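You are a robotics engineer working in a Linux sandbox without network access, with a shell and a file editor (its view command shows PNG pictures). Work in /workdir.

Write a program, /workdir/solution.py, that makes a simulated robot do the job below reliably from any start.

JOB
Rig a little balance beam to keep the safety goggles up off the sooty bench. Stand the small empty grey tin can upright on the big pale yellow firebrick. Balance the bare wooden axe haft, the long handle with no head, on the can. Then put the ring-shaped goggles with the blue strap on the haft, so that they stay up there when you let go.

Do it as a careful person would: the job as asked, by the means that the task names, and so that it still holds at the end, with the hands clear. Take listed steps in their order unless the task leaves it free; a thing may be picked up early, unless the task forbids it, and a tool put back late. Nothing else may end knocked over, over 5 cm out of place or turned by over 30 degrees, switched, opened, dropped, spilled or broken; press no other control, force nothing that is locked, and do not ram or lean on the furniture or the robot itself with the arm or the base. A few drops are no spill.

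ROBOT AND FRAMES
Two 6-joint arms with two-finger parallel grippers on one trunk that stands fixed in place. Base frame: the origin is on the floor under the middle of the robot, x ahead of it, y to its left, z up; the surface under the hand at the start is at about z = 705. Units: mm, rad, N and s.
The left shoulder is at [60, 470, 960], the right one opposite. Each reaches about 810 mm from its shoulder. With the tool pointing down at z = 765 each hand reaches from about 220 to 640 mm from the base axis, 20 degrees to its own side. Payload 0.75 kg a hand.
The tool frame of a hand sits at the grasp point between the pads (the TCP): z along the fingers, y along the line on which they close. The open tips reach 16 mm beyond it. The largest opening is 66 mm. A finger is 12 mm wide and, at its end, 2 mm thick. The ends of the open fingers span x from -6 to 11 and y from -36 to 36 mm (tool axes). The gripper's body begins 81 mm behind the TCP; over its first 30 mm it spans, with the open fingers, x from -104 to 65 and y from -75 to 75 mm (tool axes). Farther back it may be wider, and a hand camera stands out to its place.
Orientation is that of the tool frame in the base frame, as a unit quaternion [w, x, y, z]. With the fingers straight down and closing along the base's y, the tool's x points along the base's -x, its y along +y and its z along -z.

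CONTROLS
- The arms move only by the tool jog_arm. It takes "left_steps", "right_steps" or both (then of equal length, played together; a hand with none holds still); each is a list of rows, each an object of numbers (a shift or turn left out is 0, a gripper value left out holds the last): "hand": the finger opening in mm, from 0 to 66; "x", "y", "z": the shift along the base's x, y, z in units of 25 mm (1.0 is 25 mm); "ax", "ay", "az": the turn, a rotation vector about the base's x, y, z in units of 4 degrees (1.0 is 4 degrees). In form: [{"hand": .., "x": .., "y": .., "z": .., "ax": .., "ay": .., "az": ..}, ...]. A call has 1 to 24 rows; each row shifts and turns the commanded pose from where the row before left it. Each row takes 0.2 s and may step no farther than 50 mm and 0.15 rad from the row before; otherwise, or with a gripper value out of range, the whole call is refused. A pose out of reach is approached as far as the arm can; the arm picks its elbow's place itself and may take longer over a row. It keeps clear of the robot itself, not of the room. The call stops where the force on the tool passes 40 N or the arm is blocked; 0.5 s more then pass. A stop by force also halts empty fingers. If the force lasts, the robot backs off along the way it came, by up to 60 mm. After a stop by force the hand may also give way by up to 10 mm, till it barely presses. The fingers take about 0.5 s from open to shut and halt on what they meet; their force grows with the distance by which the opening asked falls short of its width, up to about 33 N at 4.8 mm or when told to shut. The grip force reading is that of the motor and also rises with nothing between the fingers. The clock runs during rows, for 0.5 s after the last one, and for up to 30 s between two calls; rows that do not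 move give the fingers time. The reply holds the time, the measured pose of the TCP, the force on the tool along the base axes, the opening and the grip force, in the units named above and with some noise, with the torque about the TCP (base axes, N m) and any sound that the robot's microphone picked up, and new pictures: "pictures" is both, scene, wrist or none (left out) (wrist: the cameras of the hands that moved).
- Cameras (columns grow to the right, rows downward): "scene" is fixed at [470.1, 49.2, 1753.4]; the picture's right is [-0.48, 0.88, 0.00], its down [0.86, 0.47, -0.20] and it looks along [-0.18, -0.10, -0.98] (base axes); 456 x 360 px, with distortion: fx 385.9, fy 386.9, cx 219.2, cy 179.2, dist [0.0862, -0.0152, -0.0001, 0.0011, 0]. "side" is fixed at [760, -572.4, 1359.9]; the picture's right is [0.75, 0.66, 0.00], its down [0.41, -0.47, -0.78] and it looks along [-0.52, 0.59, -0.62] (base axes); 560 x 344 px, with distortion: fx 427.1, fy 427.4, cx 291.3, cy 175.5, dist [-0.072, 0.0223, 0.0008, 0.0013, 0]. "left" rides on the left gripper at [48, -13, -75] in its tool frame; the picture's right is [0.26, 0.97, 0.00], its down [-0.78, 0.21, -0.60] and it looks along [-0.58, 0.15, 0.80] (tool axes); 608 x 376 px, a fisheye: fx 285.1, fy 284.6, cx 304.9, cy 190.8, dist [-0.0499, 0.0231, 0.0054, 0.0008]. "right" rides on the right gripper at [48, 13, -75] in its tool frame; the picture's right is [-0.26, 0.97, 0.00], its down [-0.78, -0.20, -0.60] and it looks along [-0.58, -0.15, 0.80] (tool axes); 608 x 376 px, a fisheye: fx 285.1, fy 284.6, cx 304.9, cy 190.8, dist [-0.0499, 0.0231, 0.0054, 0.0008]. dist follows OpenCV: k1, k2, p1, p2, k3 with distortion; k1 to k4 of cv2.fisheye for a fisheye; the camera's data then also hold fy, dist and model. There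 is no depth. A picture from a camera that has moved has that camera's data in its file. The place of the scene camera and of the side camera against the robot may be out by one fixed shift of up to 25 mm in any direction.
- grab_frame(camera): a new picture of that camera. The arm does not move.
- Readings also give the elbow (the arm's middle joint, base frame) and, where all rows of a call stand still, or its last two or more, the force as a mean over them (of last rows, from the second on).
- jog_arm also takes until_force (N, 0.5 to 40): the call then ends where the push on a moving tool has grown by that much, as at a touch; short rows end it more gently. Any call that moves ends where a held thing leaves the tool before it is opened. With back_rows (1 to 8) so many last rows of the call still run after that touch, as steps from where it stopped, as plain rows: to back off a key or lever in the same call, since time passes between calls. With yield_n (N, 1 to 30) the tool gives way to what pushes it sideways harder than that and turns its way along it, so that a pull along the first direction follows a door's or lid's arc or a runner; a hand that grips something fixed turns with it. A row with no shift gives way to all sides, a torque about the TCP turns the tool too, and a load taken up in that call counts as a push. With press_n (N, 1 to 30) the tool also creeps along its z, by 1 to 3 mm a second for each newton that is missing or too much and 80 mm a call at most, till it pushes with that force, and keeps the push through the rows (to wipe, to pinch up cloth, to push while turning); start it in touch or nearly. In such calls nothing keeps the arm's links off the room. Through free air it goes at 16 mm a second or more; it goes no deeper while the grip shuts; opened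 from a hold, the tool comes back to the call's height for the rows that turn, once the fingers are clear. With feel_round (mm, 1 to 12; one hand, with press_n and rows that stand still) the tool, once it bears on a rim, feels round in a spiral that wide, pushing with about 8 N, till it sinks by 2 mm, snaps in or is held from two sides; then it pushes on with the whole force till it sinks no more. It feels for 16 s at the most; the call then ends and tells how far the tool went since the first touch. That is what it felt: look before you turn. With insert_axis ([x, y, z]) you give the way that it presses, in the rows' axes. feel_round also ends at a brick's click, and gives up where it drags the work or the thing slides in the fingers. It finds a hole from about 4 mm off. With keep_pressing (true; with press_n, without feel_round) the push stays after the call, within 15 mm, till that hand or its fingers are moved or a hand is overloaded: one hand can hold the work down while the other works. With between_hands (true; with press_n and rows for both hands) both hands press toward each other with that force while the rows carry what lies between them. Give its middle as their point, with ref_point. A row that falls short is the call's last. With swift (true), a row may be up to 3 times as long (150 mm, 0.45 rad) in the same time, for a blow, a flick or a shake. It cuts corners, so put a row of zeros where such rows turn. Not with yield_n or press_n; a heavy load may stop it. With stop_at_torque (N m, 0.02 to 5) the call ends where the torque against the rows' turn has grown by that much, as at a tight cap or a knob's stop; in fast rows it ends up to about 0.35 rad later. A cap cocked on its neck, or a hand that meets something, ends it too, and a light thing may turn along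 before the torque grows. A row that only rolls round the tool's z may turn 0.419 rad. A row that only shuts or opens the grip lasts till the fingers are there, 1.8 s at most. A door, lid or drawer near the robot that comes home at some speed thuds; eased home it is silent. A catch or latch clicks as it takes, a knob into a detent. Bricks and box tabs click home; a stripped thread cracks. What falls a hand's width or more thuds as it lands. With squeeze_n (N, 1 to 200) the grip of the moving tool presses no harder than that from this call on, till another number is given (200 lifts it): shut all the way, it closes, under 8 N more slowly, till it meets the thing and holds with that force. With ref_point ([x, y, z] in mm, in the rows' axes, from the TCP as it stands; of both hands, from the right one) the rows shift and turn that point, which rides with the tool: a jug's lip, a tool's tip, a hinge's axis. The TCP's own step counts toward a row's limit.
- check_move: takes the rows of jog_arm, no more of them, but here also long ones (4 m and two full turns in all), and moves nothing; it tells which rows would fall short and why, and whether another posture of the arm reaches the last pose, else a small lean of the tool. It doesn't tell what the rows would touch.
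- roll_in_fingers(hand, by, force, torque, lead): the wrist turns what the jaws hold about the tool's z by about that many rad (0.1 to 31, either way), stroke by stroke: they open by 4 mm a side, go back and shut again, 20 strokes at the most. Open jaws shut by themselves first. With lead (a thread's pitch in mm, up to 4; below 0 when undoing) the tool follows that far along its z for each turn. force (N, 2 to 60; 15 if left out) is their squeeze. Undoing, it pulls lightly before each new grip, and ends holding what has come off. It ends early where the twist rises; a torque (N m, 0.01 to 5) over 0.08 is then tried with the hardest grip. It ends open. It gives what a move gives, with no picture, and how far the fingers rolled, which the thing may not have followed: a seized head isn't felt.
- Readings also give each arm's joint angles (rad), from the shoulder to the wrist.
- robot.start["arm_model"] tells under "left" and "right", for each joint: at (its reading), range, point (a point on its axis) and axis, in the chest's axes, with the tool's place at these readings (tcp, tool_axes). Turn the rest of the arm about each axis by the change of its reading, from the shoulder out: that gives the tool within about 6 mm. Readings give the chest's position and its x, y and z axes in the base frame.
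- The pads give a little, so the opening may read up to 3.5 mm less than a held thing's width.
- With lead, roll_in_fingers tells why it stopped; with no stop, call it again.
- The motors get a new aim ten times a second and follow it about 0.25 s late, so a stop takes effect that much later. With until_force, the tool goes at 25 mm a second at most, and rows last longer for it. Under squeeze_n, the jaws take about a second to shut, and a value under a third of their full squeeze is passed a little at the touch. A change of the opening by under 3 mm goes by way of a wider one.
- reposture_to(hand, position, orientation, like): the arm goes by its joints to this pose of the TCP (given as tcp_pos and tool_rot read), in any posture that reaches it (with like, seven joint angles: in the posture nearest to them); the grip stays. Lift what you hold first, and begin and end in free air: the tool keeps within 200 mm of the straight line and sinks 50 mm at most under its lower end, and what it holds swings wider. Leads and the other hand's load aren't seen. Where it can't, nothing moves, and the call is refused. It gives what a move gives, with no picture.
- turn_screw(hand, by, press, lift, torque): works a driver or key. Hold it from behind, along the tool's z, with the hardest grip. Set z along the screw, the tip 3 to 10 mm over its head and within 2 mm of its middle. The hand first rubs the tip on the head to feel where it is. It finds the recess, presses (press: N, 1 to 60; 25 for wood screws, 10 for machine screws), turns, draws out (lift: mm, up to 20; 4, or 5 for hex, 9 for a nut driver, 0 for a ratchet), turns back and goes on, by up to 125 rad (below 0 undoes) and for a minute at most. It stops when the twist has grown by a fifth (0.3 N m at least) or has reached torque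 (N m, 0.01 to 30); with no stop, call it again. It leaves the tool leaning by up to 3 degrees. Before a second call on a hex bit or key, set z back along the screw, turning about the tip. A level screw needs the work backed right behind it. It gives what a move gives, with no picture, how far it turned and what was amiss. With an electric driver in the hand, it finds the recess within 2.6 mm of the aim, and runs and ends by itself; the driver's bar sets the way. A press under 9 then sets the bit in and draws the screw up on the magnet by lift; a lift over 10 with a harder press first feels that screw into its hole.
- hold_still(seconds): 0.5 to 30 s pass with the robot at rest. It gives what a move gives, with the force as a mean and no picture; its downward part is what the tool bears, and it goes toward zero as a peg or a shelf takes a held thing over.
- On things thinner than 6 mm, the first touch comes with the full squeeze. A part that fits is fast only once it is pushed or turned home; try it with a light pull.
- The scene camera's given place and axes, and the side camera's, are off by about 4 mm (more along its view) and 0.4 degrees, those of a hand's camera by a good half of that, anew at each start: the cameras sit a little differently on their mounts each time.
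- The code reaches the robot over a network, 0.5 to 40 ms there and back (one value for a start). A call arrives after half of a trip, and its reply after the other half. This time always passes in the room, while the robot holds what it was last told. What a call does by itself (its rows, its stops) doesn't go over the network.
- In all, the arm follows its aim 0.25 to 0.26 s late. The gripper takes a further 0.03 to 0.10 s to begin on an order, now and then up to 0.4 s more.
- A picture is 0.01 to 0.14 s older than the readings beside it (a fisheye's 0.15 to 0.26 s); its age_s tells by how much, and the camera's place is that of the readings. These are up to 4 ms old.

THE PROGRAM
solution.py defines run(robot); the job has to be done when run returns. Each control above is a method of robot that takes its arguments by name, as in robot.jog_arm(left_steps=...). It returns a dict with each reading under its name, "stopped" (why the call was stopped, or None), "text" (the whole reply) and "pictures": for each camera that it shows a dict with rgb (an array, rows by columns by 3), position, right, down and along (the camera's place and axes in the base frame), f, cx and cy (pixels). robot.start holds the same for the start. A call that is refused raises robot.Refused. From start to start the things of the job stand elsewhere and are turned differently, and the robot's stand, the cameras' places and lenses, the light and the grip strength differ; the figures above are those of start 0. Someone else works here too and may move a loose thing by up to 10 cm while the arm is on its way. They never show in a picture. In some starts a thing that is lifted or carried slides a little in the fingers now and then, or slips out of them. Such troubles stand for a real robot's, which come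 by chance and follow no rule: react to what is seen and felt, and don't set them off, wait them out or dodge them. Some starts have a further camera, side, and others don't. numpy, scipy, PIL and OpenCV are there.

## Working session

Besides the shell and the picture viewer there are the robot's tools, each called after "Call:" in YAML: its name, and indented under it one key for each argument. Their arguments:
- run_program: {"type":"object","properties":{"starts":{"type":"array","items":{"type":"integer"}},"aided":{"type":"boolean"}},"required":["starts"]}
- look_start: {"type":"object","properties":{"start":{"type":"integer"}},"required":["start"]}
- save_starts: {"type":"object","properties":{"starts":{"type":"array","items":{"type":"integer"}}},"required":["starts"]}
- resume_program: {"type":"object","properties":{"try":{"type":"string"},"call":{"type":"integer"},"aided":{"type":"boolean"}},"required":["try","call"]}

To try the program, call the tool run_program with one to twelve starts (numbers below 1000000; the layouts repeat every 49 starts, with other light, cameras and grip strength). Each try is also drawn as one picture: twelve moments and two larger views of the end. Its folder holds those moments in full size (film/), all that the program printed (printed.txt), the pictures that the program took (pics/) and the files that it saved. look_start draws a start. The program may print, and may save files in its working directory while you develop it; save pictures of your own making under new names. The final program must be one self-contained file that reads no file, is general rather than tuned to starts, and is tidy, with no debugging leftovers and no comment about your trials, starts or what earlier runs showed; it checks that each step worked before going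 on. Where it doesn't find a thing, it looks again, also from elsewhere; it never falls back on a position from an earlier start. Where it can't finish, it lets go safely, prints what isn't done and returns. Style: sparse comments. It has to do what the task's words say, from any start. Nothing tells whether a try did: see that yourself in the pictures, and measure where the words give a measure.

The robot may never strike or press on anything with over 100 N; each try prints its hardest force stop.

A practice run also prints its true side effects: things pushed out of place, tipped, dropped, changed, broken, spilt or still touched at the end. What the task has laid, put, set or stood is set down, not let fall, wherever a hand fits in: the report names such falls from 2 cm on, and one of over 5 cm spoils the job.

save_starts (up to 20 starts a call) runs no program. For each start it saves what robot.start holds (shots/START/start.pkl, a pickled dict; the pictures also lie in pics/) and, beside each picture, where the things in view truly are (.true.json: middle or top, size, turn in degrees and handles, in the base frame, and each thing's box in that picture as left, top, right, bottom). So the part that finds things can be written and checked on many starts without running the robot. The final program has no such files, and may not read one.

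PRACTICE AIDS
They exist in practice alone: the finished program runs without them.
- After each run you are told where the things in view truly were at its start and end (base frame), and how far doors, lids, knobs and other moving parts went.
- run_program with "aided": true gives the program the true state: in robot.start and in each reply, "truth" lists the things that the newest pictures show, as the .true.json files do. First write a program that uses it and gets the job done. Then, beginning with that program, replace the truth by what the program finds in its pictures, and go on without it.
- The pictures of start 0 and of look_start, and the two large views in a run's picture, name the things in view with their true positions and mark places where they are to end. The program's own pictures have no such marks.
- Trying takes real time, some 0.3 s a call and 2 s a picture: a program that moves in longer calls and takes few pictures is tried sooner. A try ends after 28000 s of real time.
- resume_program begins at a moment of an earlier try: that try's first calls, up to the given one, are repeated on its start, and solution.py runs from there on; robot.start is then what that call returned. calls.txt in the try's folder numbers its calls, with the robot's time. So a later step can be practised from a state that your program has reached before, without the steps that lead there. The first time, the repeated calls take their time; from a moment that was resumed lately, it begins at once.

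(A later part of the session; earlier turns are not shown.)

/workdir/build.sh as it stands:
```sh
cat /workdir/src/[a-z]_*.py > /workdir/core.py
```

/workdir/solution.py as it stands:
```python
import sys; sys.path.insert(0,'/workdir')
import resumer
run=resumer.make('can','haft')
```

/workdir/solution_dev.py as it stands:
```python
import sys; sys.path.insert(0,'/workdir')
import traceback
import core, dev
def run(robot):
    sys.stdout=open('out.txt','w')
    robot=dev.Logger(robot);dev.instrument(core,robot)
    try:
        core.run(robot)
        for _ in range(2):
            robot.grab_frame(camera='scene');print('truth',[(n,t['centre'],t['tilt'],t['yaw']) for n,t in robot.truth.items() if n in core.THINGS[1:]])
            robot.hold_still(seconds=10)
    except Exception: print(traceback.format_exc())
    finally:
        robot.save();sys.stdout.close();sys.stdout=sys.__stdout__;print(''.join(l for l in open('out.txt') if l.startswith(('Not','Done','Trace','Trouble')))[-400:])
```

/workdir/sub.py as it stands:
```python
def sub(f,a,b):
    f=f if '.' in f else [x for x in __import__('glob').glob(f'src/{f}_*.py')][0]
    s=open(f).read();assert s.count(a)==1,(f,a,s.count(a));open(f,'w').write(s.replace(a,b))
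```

```bash
cd /workdir; cat src/d_world.py src/e_rig.py
```

```text
# ---------------------------------------------------------------- what is known

def spread(shift, turn):
    return np.r_[np.broadcast_to(shift, 3), np.broadcast_to(turn, 3) * DEG]


def apart(name, a, b):
    """How far a thing's points lie apart in two poses, on average."""
    return np.linalg.norm(a(SOLIDS[name].points) - b(SOLIDS[name].points), axis=1).mean()


class World:
    """A Kalman filter over the errors of arms and cameras and the poses of the things."""
    SLACK = spread(1.5, 0.15)

    def __init__(self, arms):
        self.arms, self.base, self.holder = arms, {}, {}
        names = [(side, part) for side in SIDES for part in ('joints', 'slack', 'mount')] + ['scene', 'side', 'bloom'] + THINGS
        self.at = {name: slice(6 * i, 6 * i + 6) for i, name in enumerate(names)}
        self.x, self.P = np.zeros(6 * len(names)), np.eye(6 * len(names))
        for side, arm in arms.items():
            self.forget((side, 'slack'), self.SLACK)
            self.forget((side, 'mount'), spread(2.2, 0.25))
            # The joint errors turn the hand by degrees but shift its tip by millimetres only.
            J, i = arm.chain(arm.q)[2][:3] / 5, self.at[side, 'joints']
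            self.P[i, i] = np.linalg.inv(np.diag((np.array([1.2, 1.5, 2, 3, 3, 3]) * DEG) ** -2.0) + J.T @ J)
        for camera in ('scene', 'side'):
            self.forget(camera, spread(14, 0.45))
        self.postures = {side: arm.read for side, arm in arms.items()}
        self.random = np.random.default_rng(0)

    def forget(self, key, deviation):
        i = self.at[key]
        self.x[i] = self.P[i] = self.P[:, i] = 0
        self.loosen(key, deviation)

    def loosen(self, key, deviation):
        i, ways = self.at[key], np.diag(deviation)
        if key == 'haft':
            # Its roll hardly shows in a picture, and neither the bench nor the pads let it roll.
            axis = self.base[key].R[:, 0]
            ways[3:] -= 0.93 * np.outer(axis, axis) @ ways[3:]
        self.P[i, i] += ways @ ways.T

    def state(self):
        return self.x.copy(), self.P.copy(), dict(self.base), dict(self.holder)

    def restore(self, state):
        self.x, self.P, self.base, self.holder = (part.copy() for part in state)

    def put(self, name, pose, deviation, holder=None):
        """Start a thing's estimate anew; a held thing is kept in the frame of its hand."""
        self.holder[name] = holder
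        self.base[name] = self.hand(holder).inv() @ pose if holder else pose
        self.forget(name, deviation)

    def lose(self, name):
        self.base.pop(name, None)
        self.holder[name] = None

    def arms_moved(self):
        for side, arm in self.arms.items():
            twist, i = self.postures[side].twist_to(arm.read), self.at[side, 'slack']
            keep = np.exp(-np.linalg.norm(twist * np.repeat([1, 200], 3)) / 200)
            self.x[i] *= keep
            self.P[i] *= keep
            self.P[:, i] *= keep
            self.loosen((side, 'slack'), self.SLACK * np.sqrt(1 - keep ** 2))
            self.postures[side] = arm.read

    def hand(self, side, effect=False):
        """The hand's true pose and, if asked, how the state moves it."""
        arm = self.arms[side]
        tool, _, J = arm.chain(arm.q + self.x[self.at[side, 'joints']])
        tool = tool.nudged(self.x[self.at[side, 'slack']])
        if not effect:
            return tool
        A = np.zeros((6, len(self.x)))
        A[:, self.at[side, 'joints']], A[:, self.at[side, 'slack']] = lever(tool.p) @ J, lever(tool.p)
        return tool, A

    def joints_for(self, side, pose, guess):
        """The joint readings at which the hand is truly at this pose."""
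        errors = self.x[self.at[side, 'joints']]
        return self.arms[side].solve(pose.nudged(-self.x[self.at[side, 'slack']]), guess + errors)[0] - errors

    def carried(self, key, local, side):
        parent, A = self.hand(side, True) if side else (Pose(), np.zeros((6, len(self.x))))
        pose = parent @ local.nudged(self.x[self.at[key]])
        A[:, self.at[key]] = lever(pose.p) @ np.kron(np.eye(2), parent.R)
        return pose, A

    def thing(self, name):
        return self.carried(name, self.base[name], self.holder[name])

    def pose(self, name):
        return self.thing(name)[0]

    def camera(self, picture):
        if picture.name in SIDES:
            return self.carried((picture.name, 'mount'), self.arms[picture.name].read.inv() @ picture.given, picture.name)
        return self.carried(picture.name, picture.given, None)

    def arm_depth(self, picture):
        """Distance per pixel to the arms."""
        image, to_camera = np.full(picture.blind.shape, np.inf, np.float32), self.camera(picture)[0].inv()
        for side, arm in self.arms.items():
            if side == picture.name:
                continue
            hand, pivots = self.hand(side), arm.chain(arm.q)[1]
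            links = np.linspace(pivots[[1, 2, 4]], [*pivots[[2, 4]], hand([0, 0, -125])], 8).reshape(-1, 1, 3)
            pieces = list(links + 42 * np.array(list(itertools.product((-1, 0, 1), repeat=3))) / 1.2)
            pieces += [hand(BODY_POINTS * [1.15, 1, 1]), *hand(finger_points(arm.width)).reshape(6, -1, 3)]
            for piece in sorted(map(to_camera, pieces), key=lambda P: -np.linalg.norm(P.mean(0))):
                if piece[:, 2].min() > 10:
                    cv2.fillConvexPoly(image, cv2.convexHull(picture.project(piece).astype(np.int32)),
                                       float(np.linalg.norm(piece.mean(0))))
        return image

    def fronts(self, picture, names):
        """For each thing, the distance per pixel to whatever may hide it."""
        to_camera, arms = self.camera(picture)[0].inv(), self.arm_depth(picture)
        depths = {name: SOLIDS[name].depth(picture, to_camera @ self.pose(name)) for name in self.base}
        return {name: cv2.erode(np.min([arms - 30] + [d for other, d in depths.items() if other != name], 0),
                                np.ones((5, 5), np.uint8)) for name in names}

    def trace(self, picture, names, fronts):
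        """The visible outline points, and how each moves in the picture with the state."""
        camera, camera_effect = self.camera(picture)
        to_camera, parts = camera.inv(), []
        for k, name in enumerate(names):
            pose, effect = self.thing(name)
            X, normals, colours = TRACED[name].outline(picture, to_camera @ pose)
            seen = np.full(len(X), True)
            if name == 'brick' and picture.name in SIDES:
                # From low down, a lit side can be taken for the top.
                eye = pose.inv()(camera.p)[:2] * np.sign(X[:, :2])
                seen = np.all(np.minimum(eye, np.abs(X[:, :2])) < BRICK[:2] / 2 - 0.1, 1)
            X = pose(X)
            uv = picture.project(to_camera(X))
            seen &= (pick(picture.blind, uv) == 0) & (np.linalg.norm(X - camera.p, axis=1) < pick(fronts[name], uv) + 4)
            X, uv = X[seen], uv[seen]
            G = np.stack([picture.project(to_camera(X + 0.01 * e)) - uv for e in np.eye(3)], -1) / 0.01
            D = np.concatenate([G, np.cross(X[:, None], G)], -1) @ (effect - camera_effect)
            D[np.arange(len(X)), :, self.at['bloom'].start + colours[seen]] = normals[seen]
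            uv = uv + normals[seen] * self.x[self.at['bloom']][colours[seen], None]
            # Near the camera, errors of the shapes count for more than those of the picture.
            blur = np.hypot(1, 0.45 * picture.focal[0] / np.linalg.norm(X - camera.p, axis=1))
            parts.append((uv, normals[seen], colours[seen], D, blur, np.full(len(X), k)))
        return [np.concatenate(part) for part in zip(*parts)]

    def rough_match(self, picture, uv, normals, colours, D):
        """A random search along the ways in which the outlines are least certain."""
        some = np.linspace(0, len(uv) - 1, min(len(uv), 200)).astype(int)
        uv, normals, colours, D = uv[some], normals[some], colours[some], D[some]
        _, sizes, ways = np.linalg.svd(D.reshape(2 * len(uv), -1), full_matrices=False)
        ways = ways[sizes > 1.5 * np.sqrt(len(uv))][:6]
        if not len(ways):
            return np.zeros(D.shape[-1])
        D, index = D @ ways.T, np.arange(len(uv))
        tries = 1.2 * self.random.normal(size=(1500, len(ways)))
        tries[0] = 0
        for gap, jitter in ((5, 0.3), (4, 0.15), (3, 0.08), (2.5, 0.04), (2.5, 0)):
            moved = uv + np.einsum('nij,tj->tni', D, tries)
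            inner = np.where(colours == BLUE, 1.0, gap)[:, None] * normals
            score = (pick(picture.chance, moved - inner) - pick(picture.chance, moved + gap * normals))[:, index, colours]
            score = np.sum(score * (1 - pick(picture.blind, moved + gap * normals)), 1) - 0.01 * len(uv) * np.sum(tries ** 2, 1)
            best = tries[np.argsort(-score)[:15]]
            tries = np.vstack([best, np.repeat(best, 25, 0) + jitter * self.random.normal(size=(375, len(ways)))])
        return best[0] @ ways

    def fit(self, picture, names):
        """Update on the outlines of these things. Gives each one's points in view and the share borne out."""
        self.forget('bloom', np.full(6, 0.4))
        result = {name: (0, 0.0) for name in names}
        if not names or picture.bench_colour is None:
            return result
        prior, root = self.x.copy(), np.linalg.cholesky(self.P + 1e-12 * np.eye(len(self.x)))
        fronts = self.fronts(picture, names)
        uv, normals, colours, D, _, _ = self.trace(picture, names, fronts)
        if len(uv) < 12:
            return result
        z = self.rough_match(picture, uv, normals, colours, D @ root)
        for reach in (9, 6, 4, 3, 3):
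            self.x = prior + root @ z
            if reach in (9, 4):
                fronts = self.fronts(picture, names)
            uv, normals, colours, D, blur, owner = self.trace(picture, names, fronts)
            if len(uv) < 12:
                self.x = prior
                return result
            off, sure = picture.edges(uv, normals, colours, reach * blur)
            J = np.einsum('ni,nij->nj', normals, D) @ root
            aim = off + J @ z
            for _ in range(4):
                weight = sure / (1 + ((aim - J @ z) / (reach * blur / 4)) ** 2) / (1.5 * blur) ** 2
                H = np.eye(len(z)) + J.T @ (weight[:, None] * J)
                z = np.linalg.solve(H, J.T @ (weight * aim))
        self.x, self.P = prior + root @ z, root @ np.linalg.solve(H, root.T)
        good = (np.abs(aim - J @ z) < 1.5 * blur) * np.minimum(1, 2 * sure)
        return {name: (int(np.sum(owner == k)), float(good[owner == k].mean()) if np.any(owner == k) else 0.0)
                for k, name in enumerate(names)}

    def refit(self, picture, name, names, before, result):
        """Try whether the picture is better explained if a thing has been moved or has slid in the fingers."""
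        steady, (count, share) = self.state(), result[name]
        self.restore(before)
        pose = self.pose(name)
        self.loosen(name, spread(8, 9) if self.holder[name] else spread([40, 40, 0.5], [0.3, 0.3, 12]))
        jolted, again = self.state(), self.fit(picture, names)
        shift = apart(name, pose, self.pose(name))
        if again[name][1] > max(share, 0.6) and np.prod(again[name]) > count * share + max(12, 0.1 * count) and shift > 6:
            return jolted, again
        self.restore(steady)
        return before, result

    def decides(self, picture, name):
        """Whether this camera sees a thing well enough to overrule what is known of it."""
        if self.holder[name] or picture.name not in SIDES:
            return self.holder[name] in (None, picture.name)
        return name != 'brick' and np.linalg.norm(self.pose(name).p - picture.given.p) < 300

    def observe(self, picture):
        """Update on all known things. Gives those that are seen and those that are missing from their place."""
        names, missing, before = [name for name in THINGS if name in self.base], [], self.state()
        result = self.fit(picture, names)
        for name in sorted(names, key=lambda name: result[name][1]):
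            if self.decides(picture, name) and result[name][0] >= 30 and result[name][1] < (0.86 if name == 'haft' else 0.65):
                before, result = self.refit(picture, name, names, before, result)
        while True:
            weak = [name for name in names if result[name][0] and result[name][1] < 0.35]
            if not weak:
                return [name for name in names if result[name][0] >= 25], missing
            worst = min(weak, key=lambda name: result[name][1])
            names.remove(worst)
            if result[worst][0] >= 40:
                missing.append(worst)
            self.restore(before)
            result = self.fit(picture, names)

    def search(self, pictures, name, rests, doubt):
        """Look for a thing all over the bench; what one picture suggests, the others must bear out."""
        pictures = [picture for picture in pictures if picture.bench_colour is not None]
        before, found = self.state(), []
        for picture, rest in itertools.product(pictures, rests):
            if len(rests) == 1 and any(score > 8 for score, _ in found):
                break
            for pose in picture.candidates(self.camera(picture)[0], name, rest):
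                if all(score < 5 or apart(name, pose, other) > 20 for score, other in found):
                    self.put(name, pose, doubt)
                    count, share = self.fit(picture, [name])[name]
                    if count >= 40 and share > 0.5:
                        views = [(count, share)] + [self.fit(other, [name])[name] for other in pictures if other is not picture]
                        score = sum(np.sqrt(count) * (share - 0.55) for count, share in views)
                        found.append((score - 4 * sigmoid((pose.p[0] - TOOL_ROW) / 10), self.pose(name)))
                    self.restore(before)
        score, pose = max(found, key=lambda option: option[0], default=(0, None))
        if score > 0.5:
            self.put(name, pose, doubt * np.repeat([0.6, 0.4], 3))
        return score > 0.5


# ---------------------------------------------------------------- moving and looking

# Rounded boxes round each obstacle: middle y, half length, half width, corner radius, height.
BOUNDS = {'brick': [(0, 115, 57, 0, 64)], 'can': [(0, 0, 0, 45, 120)], 'haft': [(0, 230, 17, 0, 23)],
          'goggles': [(0, 30, 25, 53, 50), (-50, 36, 0, 31, 76)],
          'bench': [(0, 900, 1200, 0, 100)], 'trunk': [(0, 200, 600, 0, 230)],
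          'tools': [(0, 300, 900, 0, 40)], 'anvil': [(0, 200, 900, 0, 230)]}
FAST, CARRY, SLOW = 36, 20, 6


def gaps(points, obstacles):
    least = np.full(len(obstacles), np.inf)
    for i, (name, pose) in enumerate(obstacles.items()):
        P = pose.inv()(points)
        for middle, length, width, radius, height in BOUNDS[name]:
            out = np.hypot(*np.maximum(np.abs(P[:, :2] - [0, middle]) - [length, width], 0).T) - radius
            up = np.abs(P[:, 2] - height / 2) - height / 2
            out = np.where(out == 0, -np.inf, out)
            least[i] = min(least[i], np.min(np.where((out > 0) & (up > 0), np.hypot(out, up), np.maximum(out, up))))
    return least


def clearance(points, obstacles):
    return gaps(points, obstacles).min(initial=np.inf)


def stand_off(hand, distance):
    """The hand drawn back from its grip: steeply at first, then along the fingers."""
    steep = UP - hand.R[:, 2]
    return hand.shifted(min(distance, 40) * steep / np.linalg.norm(steep) - max(distance - 40, 0) * hand.R[:, 2])


class Rig:
    """Moves the hands in true coordinates and keeps the world up to date."""

    def __init__(self, robot):
        self.robot = robot
        self.arms = {side: Arm(side, robot.start) for side in SIDES}
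        self.world = World(self.arms)
        self.fixed_cameras = [name for name in robot.start['pictures'] if name not in SIDES]
        self.bench_colours, self.grip_width = {}, 0
        for name, data in robot.start['pictures'].items():
            self.develop(name, data)

    def develop(self, camera, data):
        picture = Picture(camera, data, self.arms.get(camera), self.bench_colours.get(camera))
        self.bench_colours[camera] = picture.bench_colour
        return picture

    def picture(self, camera):
        return self.develop(camera, self.robot.grab_frame(camera=camera)['pictures'][camera])

    def load(self, side):
        return next((name for name, holder in self.world.holder.items() if holder == side), None)

    def obstacles(self):
        things = {name: self.world.pose(name) for name in self.world.base if not self.world.holder[name]}
        beyond = max(0, things['brick'].p[0] - 525) if 'brick' in things else 0
        return dict(things, bench=level([0, 0, BENCH - 100]), trunk=level([15, 0, BENCH]),
                    tools=level([905 + beyond, 0, BENCH]), anvil=level([890 + beyond, 0, BENCH]))

    def jog(self, side, rows, **options):
        """Gives whether all the rows ran."""
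        for i in range(0, len(rows), 24):
            reply = self.robot.jog_arm(**{side + '_steps': rows[i:i + 24]}, **options)
            for arm in self.arms.values():
                arm.take(reply)
            self.world.arms_moved()
            if reply['stopped']:
                self.arms[side].lead = np.zeros(6)
            load = self.load(side)
            if load and self.arms[side].width < 0.3 * self.grip_width:
                self.world.lose(load)
                raise Trouble(f'{load} slipped out of the fingers')
            if reply['stopped']:
                return False
        return True

    def fingers(self, side, width, steps=1):
        for _ in range(3):
            widths = np.linspace(self.arms[side].width, width, steps + 1)[1:].clip(0, 66)
            if self.jog(side, [{'hand': float(w)} for w in widths] + [{}] * 3):
                return

    def follow(self, side, poses):
        """Gives whether the hand went all the way."""
        arm, rows = self.arms[side], []
        q = start = arm.q
        aim = arm.chain(q + arm.lead)[0]
        for pose in poses:
            goal = self.world.joints_for(side, pose, q)
            lead, arm.lead = arm.lead, np.clip(arm.lead + 12 * (goal - q), -arm.play, arm.play)
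            q, last, aim = goal, aim, arm.chain(goal + arm.lead)[0]
            twist = last.twist_to(aim)
            parts = int(max(np.linalg.norm(twist[:3]) / 48, np.linalg.norm(twist[3:]) / 0.145, np.abs(arm.lead - lead).max() / 0.03)) + 1
            row = twist / parts / np.repeat([25, 4 * DEG], 3)
            rows += [dict(zip(('x', 'y', 'z', 'ax', 'ay', 'az'), row.tolist()))] * parts
        done = self.jog(side, rows + [{}])
        if done and len(poses) == 1 and np.abs(q - start).max() < 0.08:
            arm.learn_play(q - start, arm.q - start)
        return done

    def line(self, side, a, b, step):
        """Poses from a to b, eased at both ends, turning the way that the wrist can."""
        headings = []
        for pose in a, b:
            out = bearing(self.arms[side].posture(pose)[0])
            headings.append(out + wrap(heading_of(pose) - out))
        turn = headings[1] - headings[0] if np.sum(a.R * b.R) < 2.7 else 0
        rest = rotvec(rot(-turn * UP) @ b.R @ a.R.T)
        count = int(1.3 * max(np.linalg.norm(b.p - a.p), 280 * np.hypot(turn, np.linalg.norm(rest))) / step) + 1
        pace = np.minimum(np.minimum(np.arange(count), np.arange(count)[::-1]) + 1, 3)
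        return [Pose(a.p + t * (b.p - a.p), rot(t * turn * UP) @ rot(t * rest) @ a.R) for t in np.cumsum(pace) / pace.sum()]

    def move(self, side, goal, step=SLOW, within=None):
        """A straight move. Near full stretch the joints' friction alone can stop it."""
        if within and self.arms[side].room(goal) < 5:
            raise Trouble(f'out of reach for the {side} hand')
        for tries in range(1, 4):
            if self.follow(side, self.line(side, self.world.hand(side), goal, step / tries)):
                return within and self.settle(side, goal, within)
        raise Trouble(f'{side} arm held up')

    def settle(self, side, goal, within):
        for tries in range(5):
            twist = self.world.hand(side).twist_to(goal)
            miss = max(np.linalg.norm(twist[:3]), 70 * np.linalg.norm(twist[3:]))
            if miss < within:
                return
            if tries > 1 and miss > 12:
                raise Trouble(f'{side} arm held up')
            self.follow(side, self.line(side, self.world.hand(side), goal, 10))

    def route(self, side, a, b):
        """The corners of the shortest clear way from a to b, and its margin."""
        arm, obstacles, load = self.arms[side], self.obstacles(), self.load(side)
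        carried = (a.inv() @ self.world.pose(load))(SOLIDS[load].points) if load else np.empty((0, 3))

        def free(pose):
            return gaps(np.vstack([arm.points(pose, arm.width), pose(carried)]), obstacles)

        ends = [(pose, free(pose), arm.room(pose)) for pose in (a, b)]

        @functools.lru_cache(None)
        def margin(start, stop):
            least = 0
            for pose in self.line(side, start, stop, 20):
                wanted = np.min([gap + 0.2 * np.linalg.norm((pose.p - end.p)[:2]) for end, gap, _ in ends], 0).clip(None, 28)
                easy = min(40, *(0.6 * room for *_, room in ends))
                least = min(least, np.min(free(pose) - wanted) + 3, 16 * (arm.room(pose) - easy) / max(easy, 10))
                if least < -30:
                    break
            return least

        def exits(end):
            inward = flat(bearing(arm.shoulder - end.p))
            return [end] + [end.shifted(d * way) for d in (45, 90, 170) for way in (inward, flat(arm.sign * np.pi / 2))]

        @functools.lru_cache(None)
        def over(pose, z):
            return Pose([*pose.p[:2], z], pose.R) if z > pose.p[2] + 1 else pose

        top, ways = max(a.p[2], b.p[2]), [[a, b]]
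        for z, near, far in itertools.product(np.arange(top, max(top, 1070) + 1, 25), exits(a), exits(b)):
            ways.append(list(dict.fromkeys([a, near, over(near, z), over(far, z), far, b])))

        def length(way):
            off_bench = max(0, 320 - min(pose(carried.mean(0))[0] for pose in way)) if load else 0
            return sum(np.linalg.norm(p.p - q.p) + 30 for p, q in zip(way, way[1:])) + 3 * off_bench

        best = (-np.inf, None)
        for way in sorted(ways, key=length):
            least = 0
            for leg in zip(way, way[1:]):
                if least > best[0]:
                    least = min(least, margin(*leg))
            if least > best[0]:
                best = least, way
            if least == 0:
                break
        return best

    def travel(self, side, goal):
        for tries in range(1, 4):
            margin, way = self.route(side, self.world.hand(side), goal)
            if margin < -18:
                raise Trouble(f'no clear way for the {side} hand')
            step = (CARRY if self.load(side) else FAST) / tries
            if self.follow(side, [pose for leg in zip(way, way[1:]) for pose in self.line(side, *leg, step)]):
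                return
        raise Trouble(f'{side} arm held up')

    def park(self, side):
        goal = hand_pose([300, 480 * SIDES[side], 1080], 0, 0)
        if np.linalg.norm(self.world.hand(side).p - goal.p) > 40:
            self.travel(side, goal)
```

```bash
cd /workdir; cat src/f_plan.py; cat rep.sh; cat t10.py; cat t20.py; ls runs | tail -20
```

```text
# ---------------------------------------------------------------- planning

SUPPORT = dict(zip(THINGS[1:], THINGS))
HEIGHTS = {'brick': BRICK[2], 'can': CAN_HEIGHT - 1, 'haft': HAFT_HEIGHT}
SPINS = {'can': np.arange(0, 360, 15) * DEG, 'haft': (0, np.pi), 'goggles': (0,)}
# The goggles sit with the nose notch astride the haft, over the can's rim, which catches them should they roll.
# They are lowered strap up, so that the strap does not push the haft aside.
NOTCH = np.array([0, -59, 22])
SEAT = Pose([-2, -37, 5.5], rot([10 * DEG, 0, 0])) @ Pose(-NOTCH)
HOPELESS = 40
# Where things may be laid down on the way: x, y and yaw in degrees.
PLACES = {'can': ((350, 480), (-300, -180, 180, 300), (0,)), 'haft': ((330, 380), (-120, 0, 120), (90,)),
          'goggles': ((400, 500), (-330, 250, 350, 450), range(0, 360, 30))}

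Grip = collections.namedtuple('Grip', 'pose width opening cost')
Pick = collections.namedtuple('Pick', 'cost side grip spin')
Plan = collections.namedtuple('Plan', 'cost name choice pick')


def make_grips():
    """Hand poses in each thing's frame: on the can's wall, the haft's middle, the goggles' brow or strap.

    The backward leans serve to right a thing that has fallen over.
    """
    grips = collections.defaultdict(list)
    for degrees in (*range(0, 56, 5), -35, -45, -55):
        lean = degrees * DEG
        cos, sin, cost = np.cos(lean), np.sin(lean), (lean / 0.6) ** 2 + 2 * (lean < 0)
        for side in (-1, 1):
            wall = [3 + 7 * sin, side * (CAN_RADIUS - 2), CAN_HEIGHT - min(13, 25 * cos - 16 * abs(sin) + 1)]
            grips['can'].append(Grip(hand_pose(wall, 0, lean), 3, 42, cost))
            strap = hand_pose([side * 80, 12, 36], np.copysign(np.pi / 2, -lean - 0.01), lean)
            grips['goggles'].append(Grip(strap, 3, 40, cost + 5))
            for opening, extra in ((66, 0), (56, 1)) * (degrees >= 0):
                grips['goggles'].append(Grip(hand_pose([0, -59, 60], (side + 1) * np.pi / 2, lean), 42, opening, cost + extra))
        if 0 <= degrees <= 45:
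            for (opening, extra), back in itertools.product(((56, 0), (42, 1)), (0, 15)):
                middle = [-back, 0, 3.5 + 16 * cos + 8 * sin]
                grips['haft'].append(Grip(hand_pose(middle, 0, lean), 29, opening, 1.44 * cost + extra + back / 20))
    return grips


GRIPS = make_grips()


def spun(pose, angle):
    return pose @ level([0, 0, 0], angle)


def shortage(have, want):
    return 7 * max(0.0, 1 - have / want) ** 2 if have > 0 else HOPELESS - have


def cheapest(plans):
    return min(plans, key=lambda plan: plan.cost, default=Plan(np.inf, None, None, None))


def without(poses, *names):
    return {name: pose for name, pose in poses.items() if name not in names}


def goal_on(name, poses, choice):
    """Where a thing is to go: on the bench, along the brick, turned on the can, or facing one end of the haft."""
    if isinstance(choice, Pose):
        return choice
    support = poses[SUPPORT[name]]
    if name == 'can':
        return level(support([choice, 0, BRICK[2]]))
    if name == 'haft':
        return level(support([0, 0, CAN_HEIGHT - 1]), choice)
    x, y, _ = support([support.inv()(poses['can'].p)[0], 0, HAFT_HEIGHT / 2])
    return level([x, y, poses['can'].p[2] + HEIGHTS['can'] + HAFT_HEIGHT], support.yaw() + choice) @ SEAT


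class Planner:
    """Chooses arms, grips and places so that the steps that are left lie within easy reach."""

    def __init__(self, arms, failed=()):
        self.arms, self.failed = arms, failed

    def strain(self, side, hand, lift):
        arm = self.arms[side]
        return shortage(min(arm.room(hand), arm.room(hand.shifted(lift * UP)) + 5, arm.room(stand_off(hand, 100)) + 30) - 5, 70)

    @functools.lru_cache(None)
    def picks(self, name, pose):
        """The ways to take hold of a thing, crowding aside. With no pose, it is taken to lie handy."""
        found = []
        for side, grip, spin in itertools.product(self.arms, GRIPS[name], SPINS[name]):
            strain = self.strain(side, spun(pose, spin) @ grip.pose, 60) if pose else HOPELESS * (side == 'right' and name == 'goggles')
            if pose:
                axes = (spun(pose, spin) @ grip.pose).R
                strain += 3 * abs(axes[2, 1]) + 3 * sum(side == tried and np.sum(axes * hand.R) > 2.7 for tried, hand in self.failed[1:])
            if strain < HOPELESS:
                found.append(Pick(strain + grip.cost, side, grip, spin))
        return sorted(found, key=lambda pick: pick.cost)

    def crowding(self, name, pick, poses):
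        if name not in poses:
            return 0
        arm, hand = self.arms[pick.side], spun(poses[name], pick.spin) @ pick.grip.pose
        points = np.vstack([arm.points(stand_off(hand, back), pick.grip.opening) for back in (0, 40, 100)])
        if points[:, 2].min() < BENCH:
            return HOPELESS
        others = {other: poses[other] for other in THINGS if other in poses and other != name}
        stack = {other: pose for other, pose in others.items() if pose.p[2] > max(BENCH + 40, poses[name].p[2] - 20)}
        above = np.vstack([points[::3] + lift * UP for lift in (60, 120, 180)])
        return (shortage(clearance(points, others) + 8, 26) + shortage(clearance(points, stack) - 8, 35)
                + 3 * (clearance(above, stack) < 15))

    @functools.lru_cache(None)
    def put(self, name, side, held, goal):
        """The cost and the spin of the best way to bring a held thing to its goal."""
        return min((self.strain(side, spun(goal, spin) @ held, 30), spin) for spin in SPINS[name])

    def step(self, name, poses, goal):
        """The cost and the pick of the best way to bring a thing to a goal."""
        best = HOPELESS, None
        for pick in self.picks(name, poses.get(name)):
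            if pick.cost >= best[0]:
                break
            if name == 'goggles' and goal.p[2] > BENCH + 1 and pick.grip.width < 10:
                continue
            strain, spin = self.put(name, pick.side, pick.grip.pose, goal)
            cost = pick.cost + strain
            if cost < best[0] and goal.p[2] < BENCH + 1:
                cost += self.crowding(name, pick._replace(spin=spin), {**poses, name: goal})
            if cost < best[0]:
                best = min(best, (cost + self.crowding(name, pick, poses), pick), key=lambda option: option[0])
        return best

    def choices(self, name, poses):
        """The choices for goal_on, with their own costs."""
        if name == 'can':
            return [(offset, 1.5 * (offset / 56) ** 2) for offset in np.linspace(-56, 56, 5)]
        if name == 'haft':
            room = poses['anvil'].p[0] - BOUNDS['anvil'][0][1] - 20 - poses['can'].p[0]
            return [(yaw, 0) for yaw in np.arange(45, 136, 7.5) * DEG if HAFT_HALF * abs(np.cos(yaw)) < max(room, 40)]
        return [(-np.pi / 2, 0), (np.pi / 2, 0)]

    def direct(self, name, poses, choices=None):
        """The plan for this step with the least cost of it and all later ones."""
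        plans, later = [], THINGS[THINGS.index(name) + 1:]
        for choice, cost in choices or self.choices(name, poses):
            goal = goal_on(name, poses, choice)
            effort, pick = self.step(name, poses, goal)
            if pick and cost + effort < cheapest(plans).cost:
                if later:
                    after = without(poses, 'goggles') if name == 'can' else poses
                    cost += min(self.direct(later[0], {**after, name: goal}).cost, HOPELESS)
                plans.append(Plan(cost + effort, name, choice, pick))
        return cheapest(plans)

    def free_places(self, name, poses):
        grid = PLACES[name]
        places = [level([x, y, BENCH], yaw * DEG) for x, y, yaw in itertools.product(*grid)]
        others = without(poses, name, 'bench')
        return [place for place in places if clearance(place(SOLIDS[name].points), others) > 18]

    def best(self, name, poses):
        """The direct step, or else a detour that clears the brick or lays a thing where it is easier to take."""
        for thing in THINGS[:THINGS.index(name):-1]:
            x, y, z = poses['brick'].inv()(poses[thing](SOLIDS[thing].points)).T
            if np.any((abs(x) < BRICK[0] / 2) & (abs(y) < BRICK[1] / 2) & (z > BRICK[2] - 10)):
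                steps = [(self.step(thing, poses, place), place) for place in self.free_places(thing, poses)]
                return cheapest(Plan(effort, thing, place, pick) for (effort, pick), place in steps)
        plans = [self.direct(name, poses)]
        for thing in ('goggles', 'haft') if name == 'haft' else [name]:
            if cheapest(plans).cost < (12 if thing == 'can' else 6):
                break
            unhindered = self.direct(name, without(poses, thing))
            choices = [(unhindered.choice, 0)] if thing != name else None
            for place in self.free_places(thing, poses):
                if unhindered.cost + 2.5 >= cheapest(plans).cost:
                    break
                effort, pick = self.step(thing, poses, place)
                if pick:
                    cost = 2 + effort - pick.grip.cost / 2 + self.direct(name, {**poses, thing: place}, choices).cost
                    plans.append(Plan(cost, thing, place, pick))
        return cheapest(plans)
for d in runs/$1*; do echo "# $d"; grep -E '^(Trouble|STOP|REFIT|Not|Trace|SIT|SEARCH)' $d/out.txt | awk '/^SEARCH/{n++; if(n<=4 && $4=="True") next} {print}' | cut -c1-${2:-170}; tail -1 $d/out.txt | cut -c1-220; done
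import sys,time
from core import *
from vis0 import truth,start
key={'brick':'firebrick','can':'can','haft':'haft','goggles':'goggles'}
class R: pass
def rig_for(s):
    r=R();r.start=dict(start(s),pictures={});rig=Rig(r);T=truth(s)
    for n in THINGS:
        t=T[key[n]];rig.world.put(n,level([*t['centre'][:2],BENCH],t['yaw']*DEG),spread(1,1))
    return rig
if __name__=='__main__':
  for s in (range(int(sys.argv[1]),int(sys.argv[2])) if len(sys.argv)==3 else map(int,sys.argv[1].split(','))):
    rig=rig_for(s);t0=time.time();poses=rig.obstacles();o=f'{s:2d}';todo=THINGS[1:]
    for _ in range(6):
        if not todo: break
        P=Planner(rig.arms);pl=P.best(todo[0],poses);n=pl.name
        g=goal_on(n,poses,pl.choice);k=pl.pick;grip=k.grip;lean=np.degrees(np.arccos(-grip.pose.R[2,2]))
        put,sp=P.put(n,k.side,grip.pose,g);A=rig.arms[k.side]
        if isinstance(pl.choice,Pose): c=f'ASIDE{g.p[:2].astype(int)}{np.degrees(g.yaw()):.0f}'
        else: c=f'{pl.choice if n=="can" else np.degrees(pl.choice):3.0f}';todo=todo[1:]
        o+=f'|{n[0]} {k.side[0]} {c} l{lean:2.0f} o{grip.opening} c{pl.cost:.0f} rm {A.room(spun(poses[n],k.spin)@grip.pose):3.0f} {A.room(spun(g,sp)@grip.pose):3.0f}'
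        poses[n]=g
    print(o,f'{time.time()-t0:.0f}s',flush=True)
import pickle,sys,glob,re,numpy as np
for d in sorted(glob.glob(f'runs/{sys.argv[1]}*')):
    try: L=pickle.load(open(d+'/log.pkl','rb'))
    except Exception: continue
    txt=open(d+'/out.txt').read()
    for m in re.finditer(r'(\d+) == (?:ease_grip|loosen_grip|sit_level).*?SIT (\w+) roll (\S+)',txt,re.S):
        n=int(m[1]);o=''
        for k in (n,n+6):
            T={}
            for e in L[:k+1]:
                for t in e[2].get('truth') or []: T[t['name'].split()[-1]]=t
            g,h,c=T['goggles'],T['haft'],T['can'];a=np.radians(h['yaw']);dd=np.array(g['centre'])-h['centre'];u=np.array([np.cos(a),np.sin(a),0]);u*=np.sign(u@dd)
            v=np.cross([0,0,1],u);dc=np.array(c['centre'])-h['centre']
            o+=f" | al {dd@u:.0f} lat {dd@v:4.1f} z {g['centre'][2]:.0f} t{g['tilt']} h{np.diff(g['foot_top_z'])[0]:.0f}"
        print(d[9:],m[2],m[3],o,round(np.degrees(np.arctan2(u[1],u[0]))),h['foot_top_z'],re.findall(r'lean (\d+)',txt)[-1])
019_start47
019_start9
020_start0
021_start47
022_start0
023_start0
024_start31
024_start32
024_start33
024_start34
024_start35
025_start36
025_start37
025_start38
025_start39
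025_start40
026_start35
027_start31
core_012.py
core_019.py
```

```bash
cd /workdir; python - <<'E'
from sub import sub
sub('g',"if max(views, default=(0, 0))[1]:","if max(views + [(0.04, 0)])[1]:")
E
sh build.sh; cp solution_dev.py solution.py; cp core.py runs/core_028.py; export OMP_NUM_THREADS=1 OPENBLAS_NUM_THREADS=1; (python t10.py 0 25 > /tmp/p1.txt &  python t10.py 25 49 > /tmp/p2.txt; wait); cat /tmp/p1.txt /tmp/p2.txt | cut -c1-200
```

```text
 0|c r -56 l25 o42 c5 rm 173  69|g l ASIDE[500 350]60 l 0 o66 c6 rm 152  93|h l  98 l40 o56 c4 rm 104  66|g l  90 l30 o66 c2 rm  61  61 10s
 1|c r  28 l30 o42 c4 rm 121  77|h r  53 l30 o56 c3 rm 114  67|g l  90 l45 o66 c2 rm  95  73 4s
 2|c r -28 l40 o42 c4 rm 218  72|g l ASIDE[400 350]-150 l25 o66 c5 rm 128  65|h r  60 l40 o56 c2 rm  93  68|g l  90 l 5 o66 c0 rm 118  96 10s
 3|c r  28 l45 o42 c4 rm 114  60|h l 135 l20 o56 c2 rm  76  57|g l  90 l 0 o66 c1 rm 100  51 5s
 4|c r  28 l20 o42 c4 rm 204  76|h r  60 l25 o56 c3 rm 126  73|g l  90 l50 o66 c2 rm 146  66 4s
 5|c r  56 l35 o42 c7 rm 104  72|h l ASIDE[330   0]90 l 5 o56 c5 rm 198  78|h r  53 l35 o56 c3 rm  88  64|g l  90 l40 o66 c1 rm 124  72 12s
 6|c r  28 l40 o42 c7 rm  89  69|h r  53 l40 o56 c5 rm 200  62|g l  90 l55 o66 c3 rm  98  64 4s
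 7|c r   0 l20 o42 c3 rm 140  75|g l ASIDE[400 250]30 l 0 o66 c5 rm 146 148|h r  60 l25 o56 c3 rm  77  73|g l  90 l45 o66 c2 rm  72  58 6s
 8|c r  56 l55 o42 c5 rm  78  54|g l ASIDE[500 450]0 l 0 o40 c6 rm 157 161|h l 135 l20 o56 c1 rm 125  72|g l  90 l 0 o66 c0 rm 159  66 9s
 9|c r -28 l40 o42 c7 rm 104  65|g l ASIDE[500 350]90 l 0 o66 c7 rm  86  93|h l 105 l45 o56 c5 rm  84  66|g l  90 l40 o66 c2 rm 105  55 10s
10|c r  28 l25 o42 c3 rm 102  71|g l ASIDE[400 250]150 l 5 o66 c4 rm 120 175|h r  60 l25 o56 c2 rm  68  59|g l  90 l15 o66 c1 rm  71  62 7s
11|c r  56 l35 o42 c6 rm 102  71|h r  53 l35 o56 c3 rm  82  64|g l  90 l40 o66 c1 rm 145  71 3s
12|c r   0 l40 o42 c7 rm 145  73|h r  60 l40 o56 c5 rm 193  60|g l  90 l55 o66 c3 rm 120  61 4s
13|c r   0 l30 o42 c3 rm 165  76|h l 135 l30 o56 c4 rm  73  78|g l  90 l15 o66 c2 rm 180  41 5s
14|c r   0 l20 o42 c3 rm 167  68|h r  60 l25 o56 c3 rm 107  67|g l  90 l40 o66 c2 rm  58  58 4s
15|c r -28 l40 o42 c7 rm  88  64|g l ASIDE[400 250]60 l 0 o66 c8 rm 156 142|h r  60 l45 o56 c6 rm 108  65|g l  90 l55 o66 c3 rm 114  59 5s
16|c r   0 l35 o42 c4 rm  97  75|h r  53 l35 o56 c3 rm  76  67|g l  90 l45 o66 c2 rm 185  70 4s
17|c r   0 l45 o42 c3 rm 153  67|h l 135 l25 o56 c3 rm 109  72|g l  90 l20 o66 c2 rm 175  45 6s
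18|c r   0 l30 o42 c5 rm  93  76|h r  53 l30 o56 c4 rm 114  65|g l  90 l55 o66 c3 rm 114  63 4s
19|c r -28 l35 o42 c8 rm  99  63|h r  60 l40 o56 c6 rm  94  63|g l  90 l55 o66 c4 rm  91  45 5s
20|c r  56 l45 o42 c8 rm 143  68|h r  53 l45 o56 c5 rm 123  65|g l  90 l45 o66 c2 rm 178  68 3s
21|c r   0 l15 o42 c4 rm 155  70|h r  53 l20 o56 c3 rm 141  67|g l  90 l55 o66 c3 rm 110  65 4s
22|c r -28 l35 o42 c4 rm 100  68|h l 112 l30 o56 c3 rm 103  70|g l  90 l20 o66 c1 rm 222  56 4s
23|c r -28 l20 o42 c11 rm 160  69|h l ASIDE[330   0]90 l 5 o56 c6 rm 205  77|h r  60 l25 o56 c4 rm 123  67|g l  90 l50 o66 c3 rm  79  57 6s
24|c r -28 l40 o42 c5 rm 198  65|g l ASIDE[500 350]60 l 0 o66 c5 rm  98  93|h l 105 l35 o56 c3 rm 141  67|g l  90 l25 o66 c1 rm  67  60 10s
25|c r   0 l55 o42 c5 rm 122  59|h l 120 l30 o56 c2 rm  59  94|g l  90 l15 o66 c0 rm  80  71 3s
26|c r  28 l55 o42 c7 rm 194  58|g l ASIDE[400 350]-150 l 0 o66 c6 rm 196 153|h l  98 l40 o56 c4 rm  52  88|g l  90 l20 o66 c1 rm  67  69 7s
27|c r  56 l15 o42 c3 rm 170  77|h l 105 l25 o56 c2 rm  76  68|g l  90 l20 o66 c1 rm 155  70 4s
28|c r  28 l35 o42 c5 rm 103  68|h r  68 l40 o56 c3 rm 182  67|g l  90 l35 o66 c1 rm  79  69 4s
29|c r   0 l25 o42 c4 rm 116  78|h r  68 l30 o56 c3 rm 115  73|g l  90 l45 o66 c2 rm  61  63 4s
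30|c r  28 l 5 o42 c4 rm 191  75|h r  60 l15 o56 c3 rm 103  72|g l  90 l55 o66 c3 rm 106  61 5s
31|c r  56 l25 o42 c4 rm 121  73|h l 112 l25 o56 c2 rm  72  69|g l  90 l15 o66 c1 rm 149  61 4s
32|c r  28 l10 o42 c4 rm  90  77|h r  60 l20 o56 c4 rm 172  82|g l  90 l55 o66 c4 rm  96  51 4s
33|c r  28 l50 o42 c8 rm  81  60|h r  60 l45 o56 c6 rm  80  54|g l  90 l40 o66 c2 rm 102  60 3s
34|c r   0 l20 o42 c4 rm  87  76|g l ASIDE[400 250]60 l 5 o66 c5 rm  75 141|h r  60 l25 o56 c3 rm 141  74|g l  90 l55 o66 c3 rm 114  69 7s
35|c r   0 l25 o42 c3 rm  82  77|h r  45 l25 o56 c3 rm 122  65|g l -90 l45 o66 c2 rm 167  63 5s
36|c r  28 l50 o42 c8 rm 138  60|h r  53 l45 o56 c6 rm 108  59|g l  90 l45 o66 c2 rm  87  67 3s
37|c r   0 l15 o42 c2 rm  97  69|h r  60 l20 o56 c2 rm 106  66|g l  90 l40 o66 c1 rm 170  75 5s
38|c r -28 l35 o42 c5 rm  88  70|h r  53 l35 o56 c4 rm 184  63|g l  90 l45 o66 c2 rm 154  73 4s
39|c r   0 l45 o42 c2 rm 118  63|h l 135 l15 o42 c2 rm 102  70|g l  90 l 0 o66 c0 rm 131  80 6s
40|c r  28 l40 o42 c7 rm  81  69|g l ASIDE[400 250]60 l 0 o66 c7 rm 183 142|h r  53 l40 o56 c5 rm 160  62|g l  90 l55 o66 c3 rm 114  64 5s
41|c r   0 l35 o42 c8 rm 187  60|g l ASIDE[400 250]60 l 0 o66 c9 rm 132 142|h r  60 l40 o56 c7 rm  81  59|g l  90 l55 o66 c4 rm 114  40 6s
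42|c r -56 l25 o42 c3 rm  84  69|h l 135 l15 o56 c2 rm 107  50|g l  90 l10 o66 c1 rm 165  63 7s
43|c r   0 l45 o42 c4 rm 113  65|h l 105 l35 o56 c2 rm  66  71|g l  90 l30 o66 c1 rm  73  74 4s
44|c r   0 l30 o42 c3 rm 197  73|h r  60 l30 o56 c2 rm  91  62|g l  90 l30 o66 c1 rm 164  69 4s
45|c r  28 l30 o42 c4 rm  79  77|g l ASIDE[400 250]30 l 0 o66 c5 rm 167 147|h r  53 l30 o56 c3 rm 104  67|g l  90 l45 o66 c2 rm  72  73 6s
46|c r  28 l40 o42 c5 rm 130  69|h r  53 l40 o56 c3 rm 101  64|g l  90 l35 o66 c1 rm 106  74 3s
47|c r   0 l45 o42 c8 rm 109  60|h l ASIDE[330   0]90 l15 o56 c11 rm 169 106|h r  53 l45 o56 c7 rm 121  56|g l -90 l50 o66 c4 rm 137  73 14s
48|c r -28 l45 o42 c4 rm  95  67|h l 135 l25 o56 c4 rm  77  64|g l  90 l25 o66 c3 rm 184  36 5s
```

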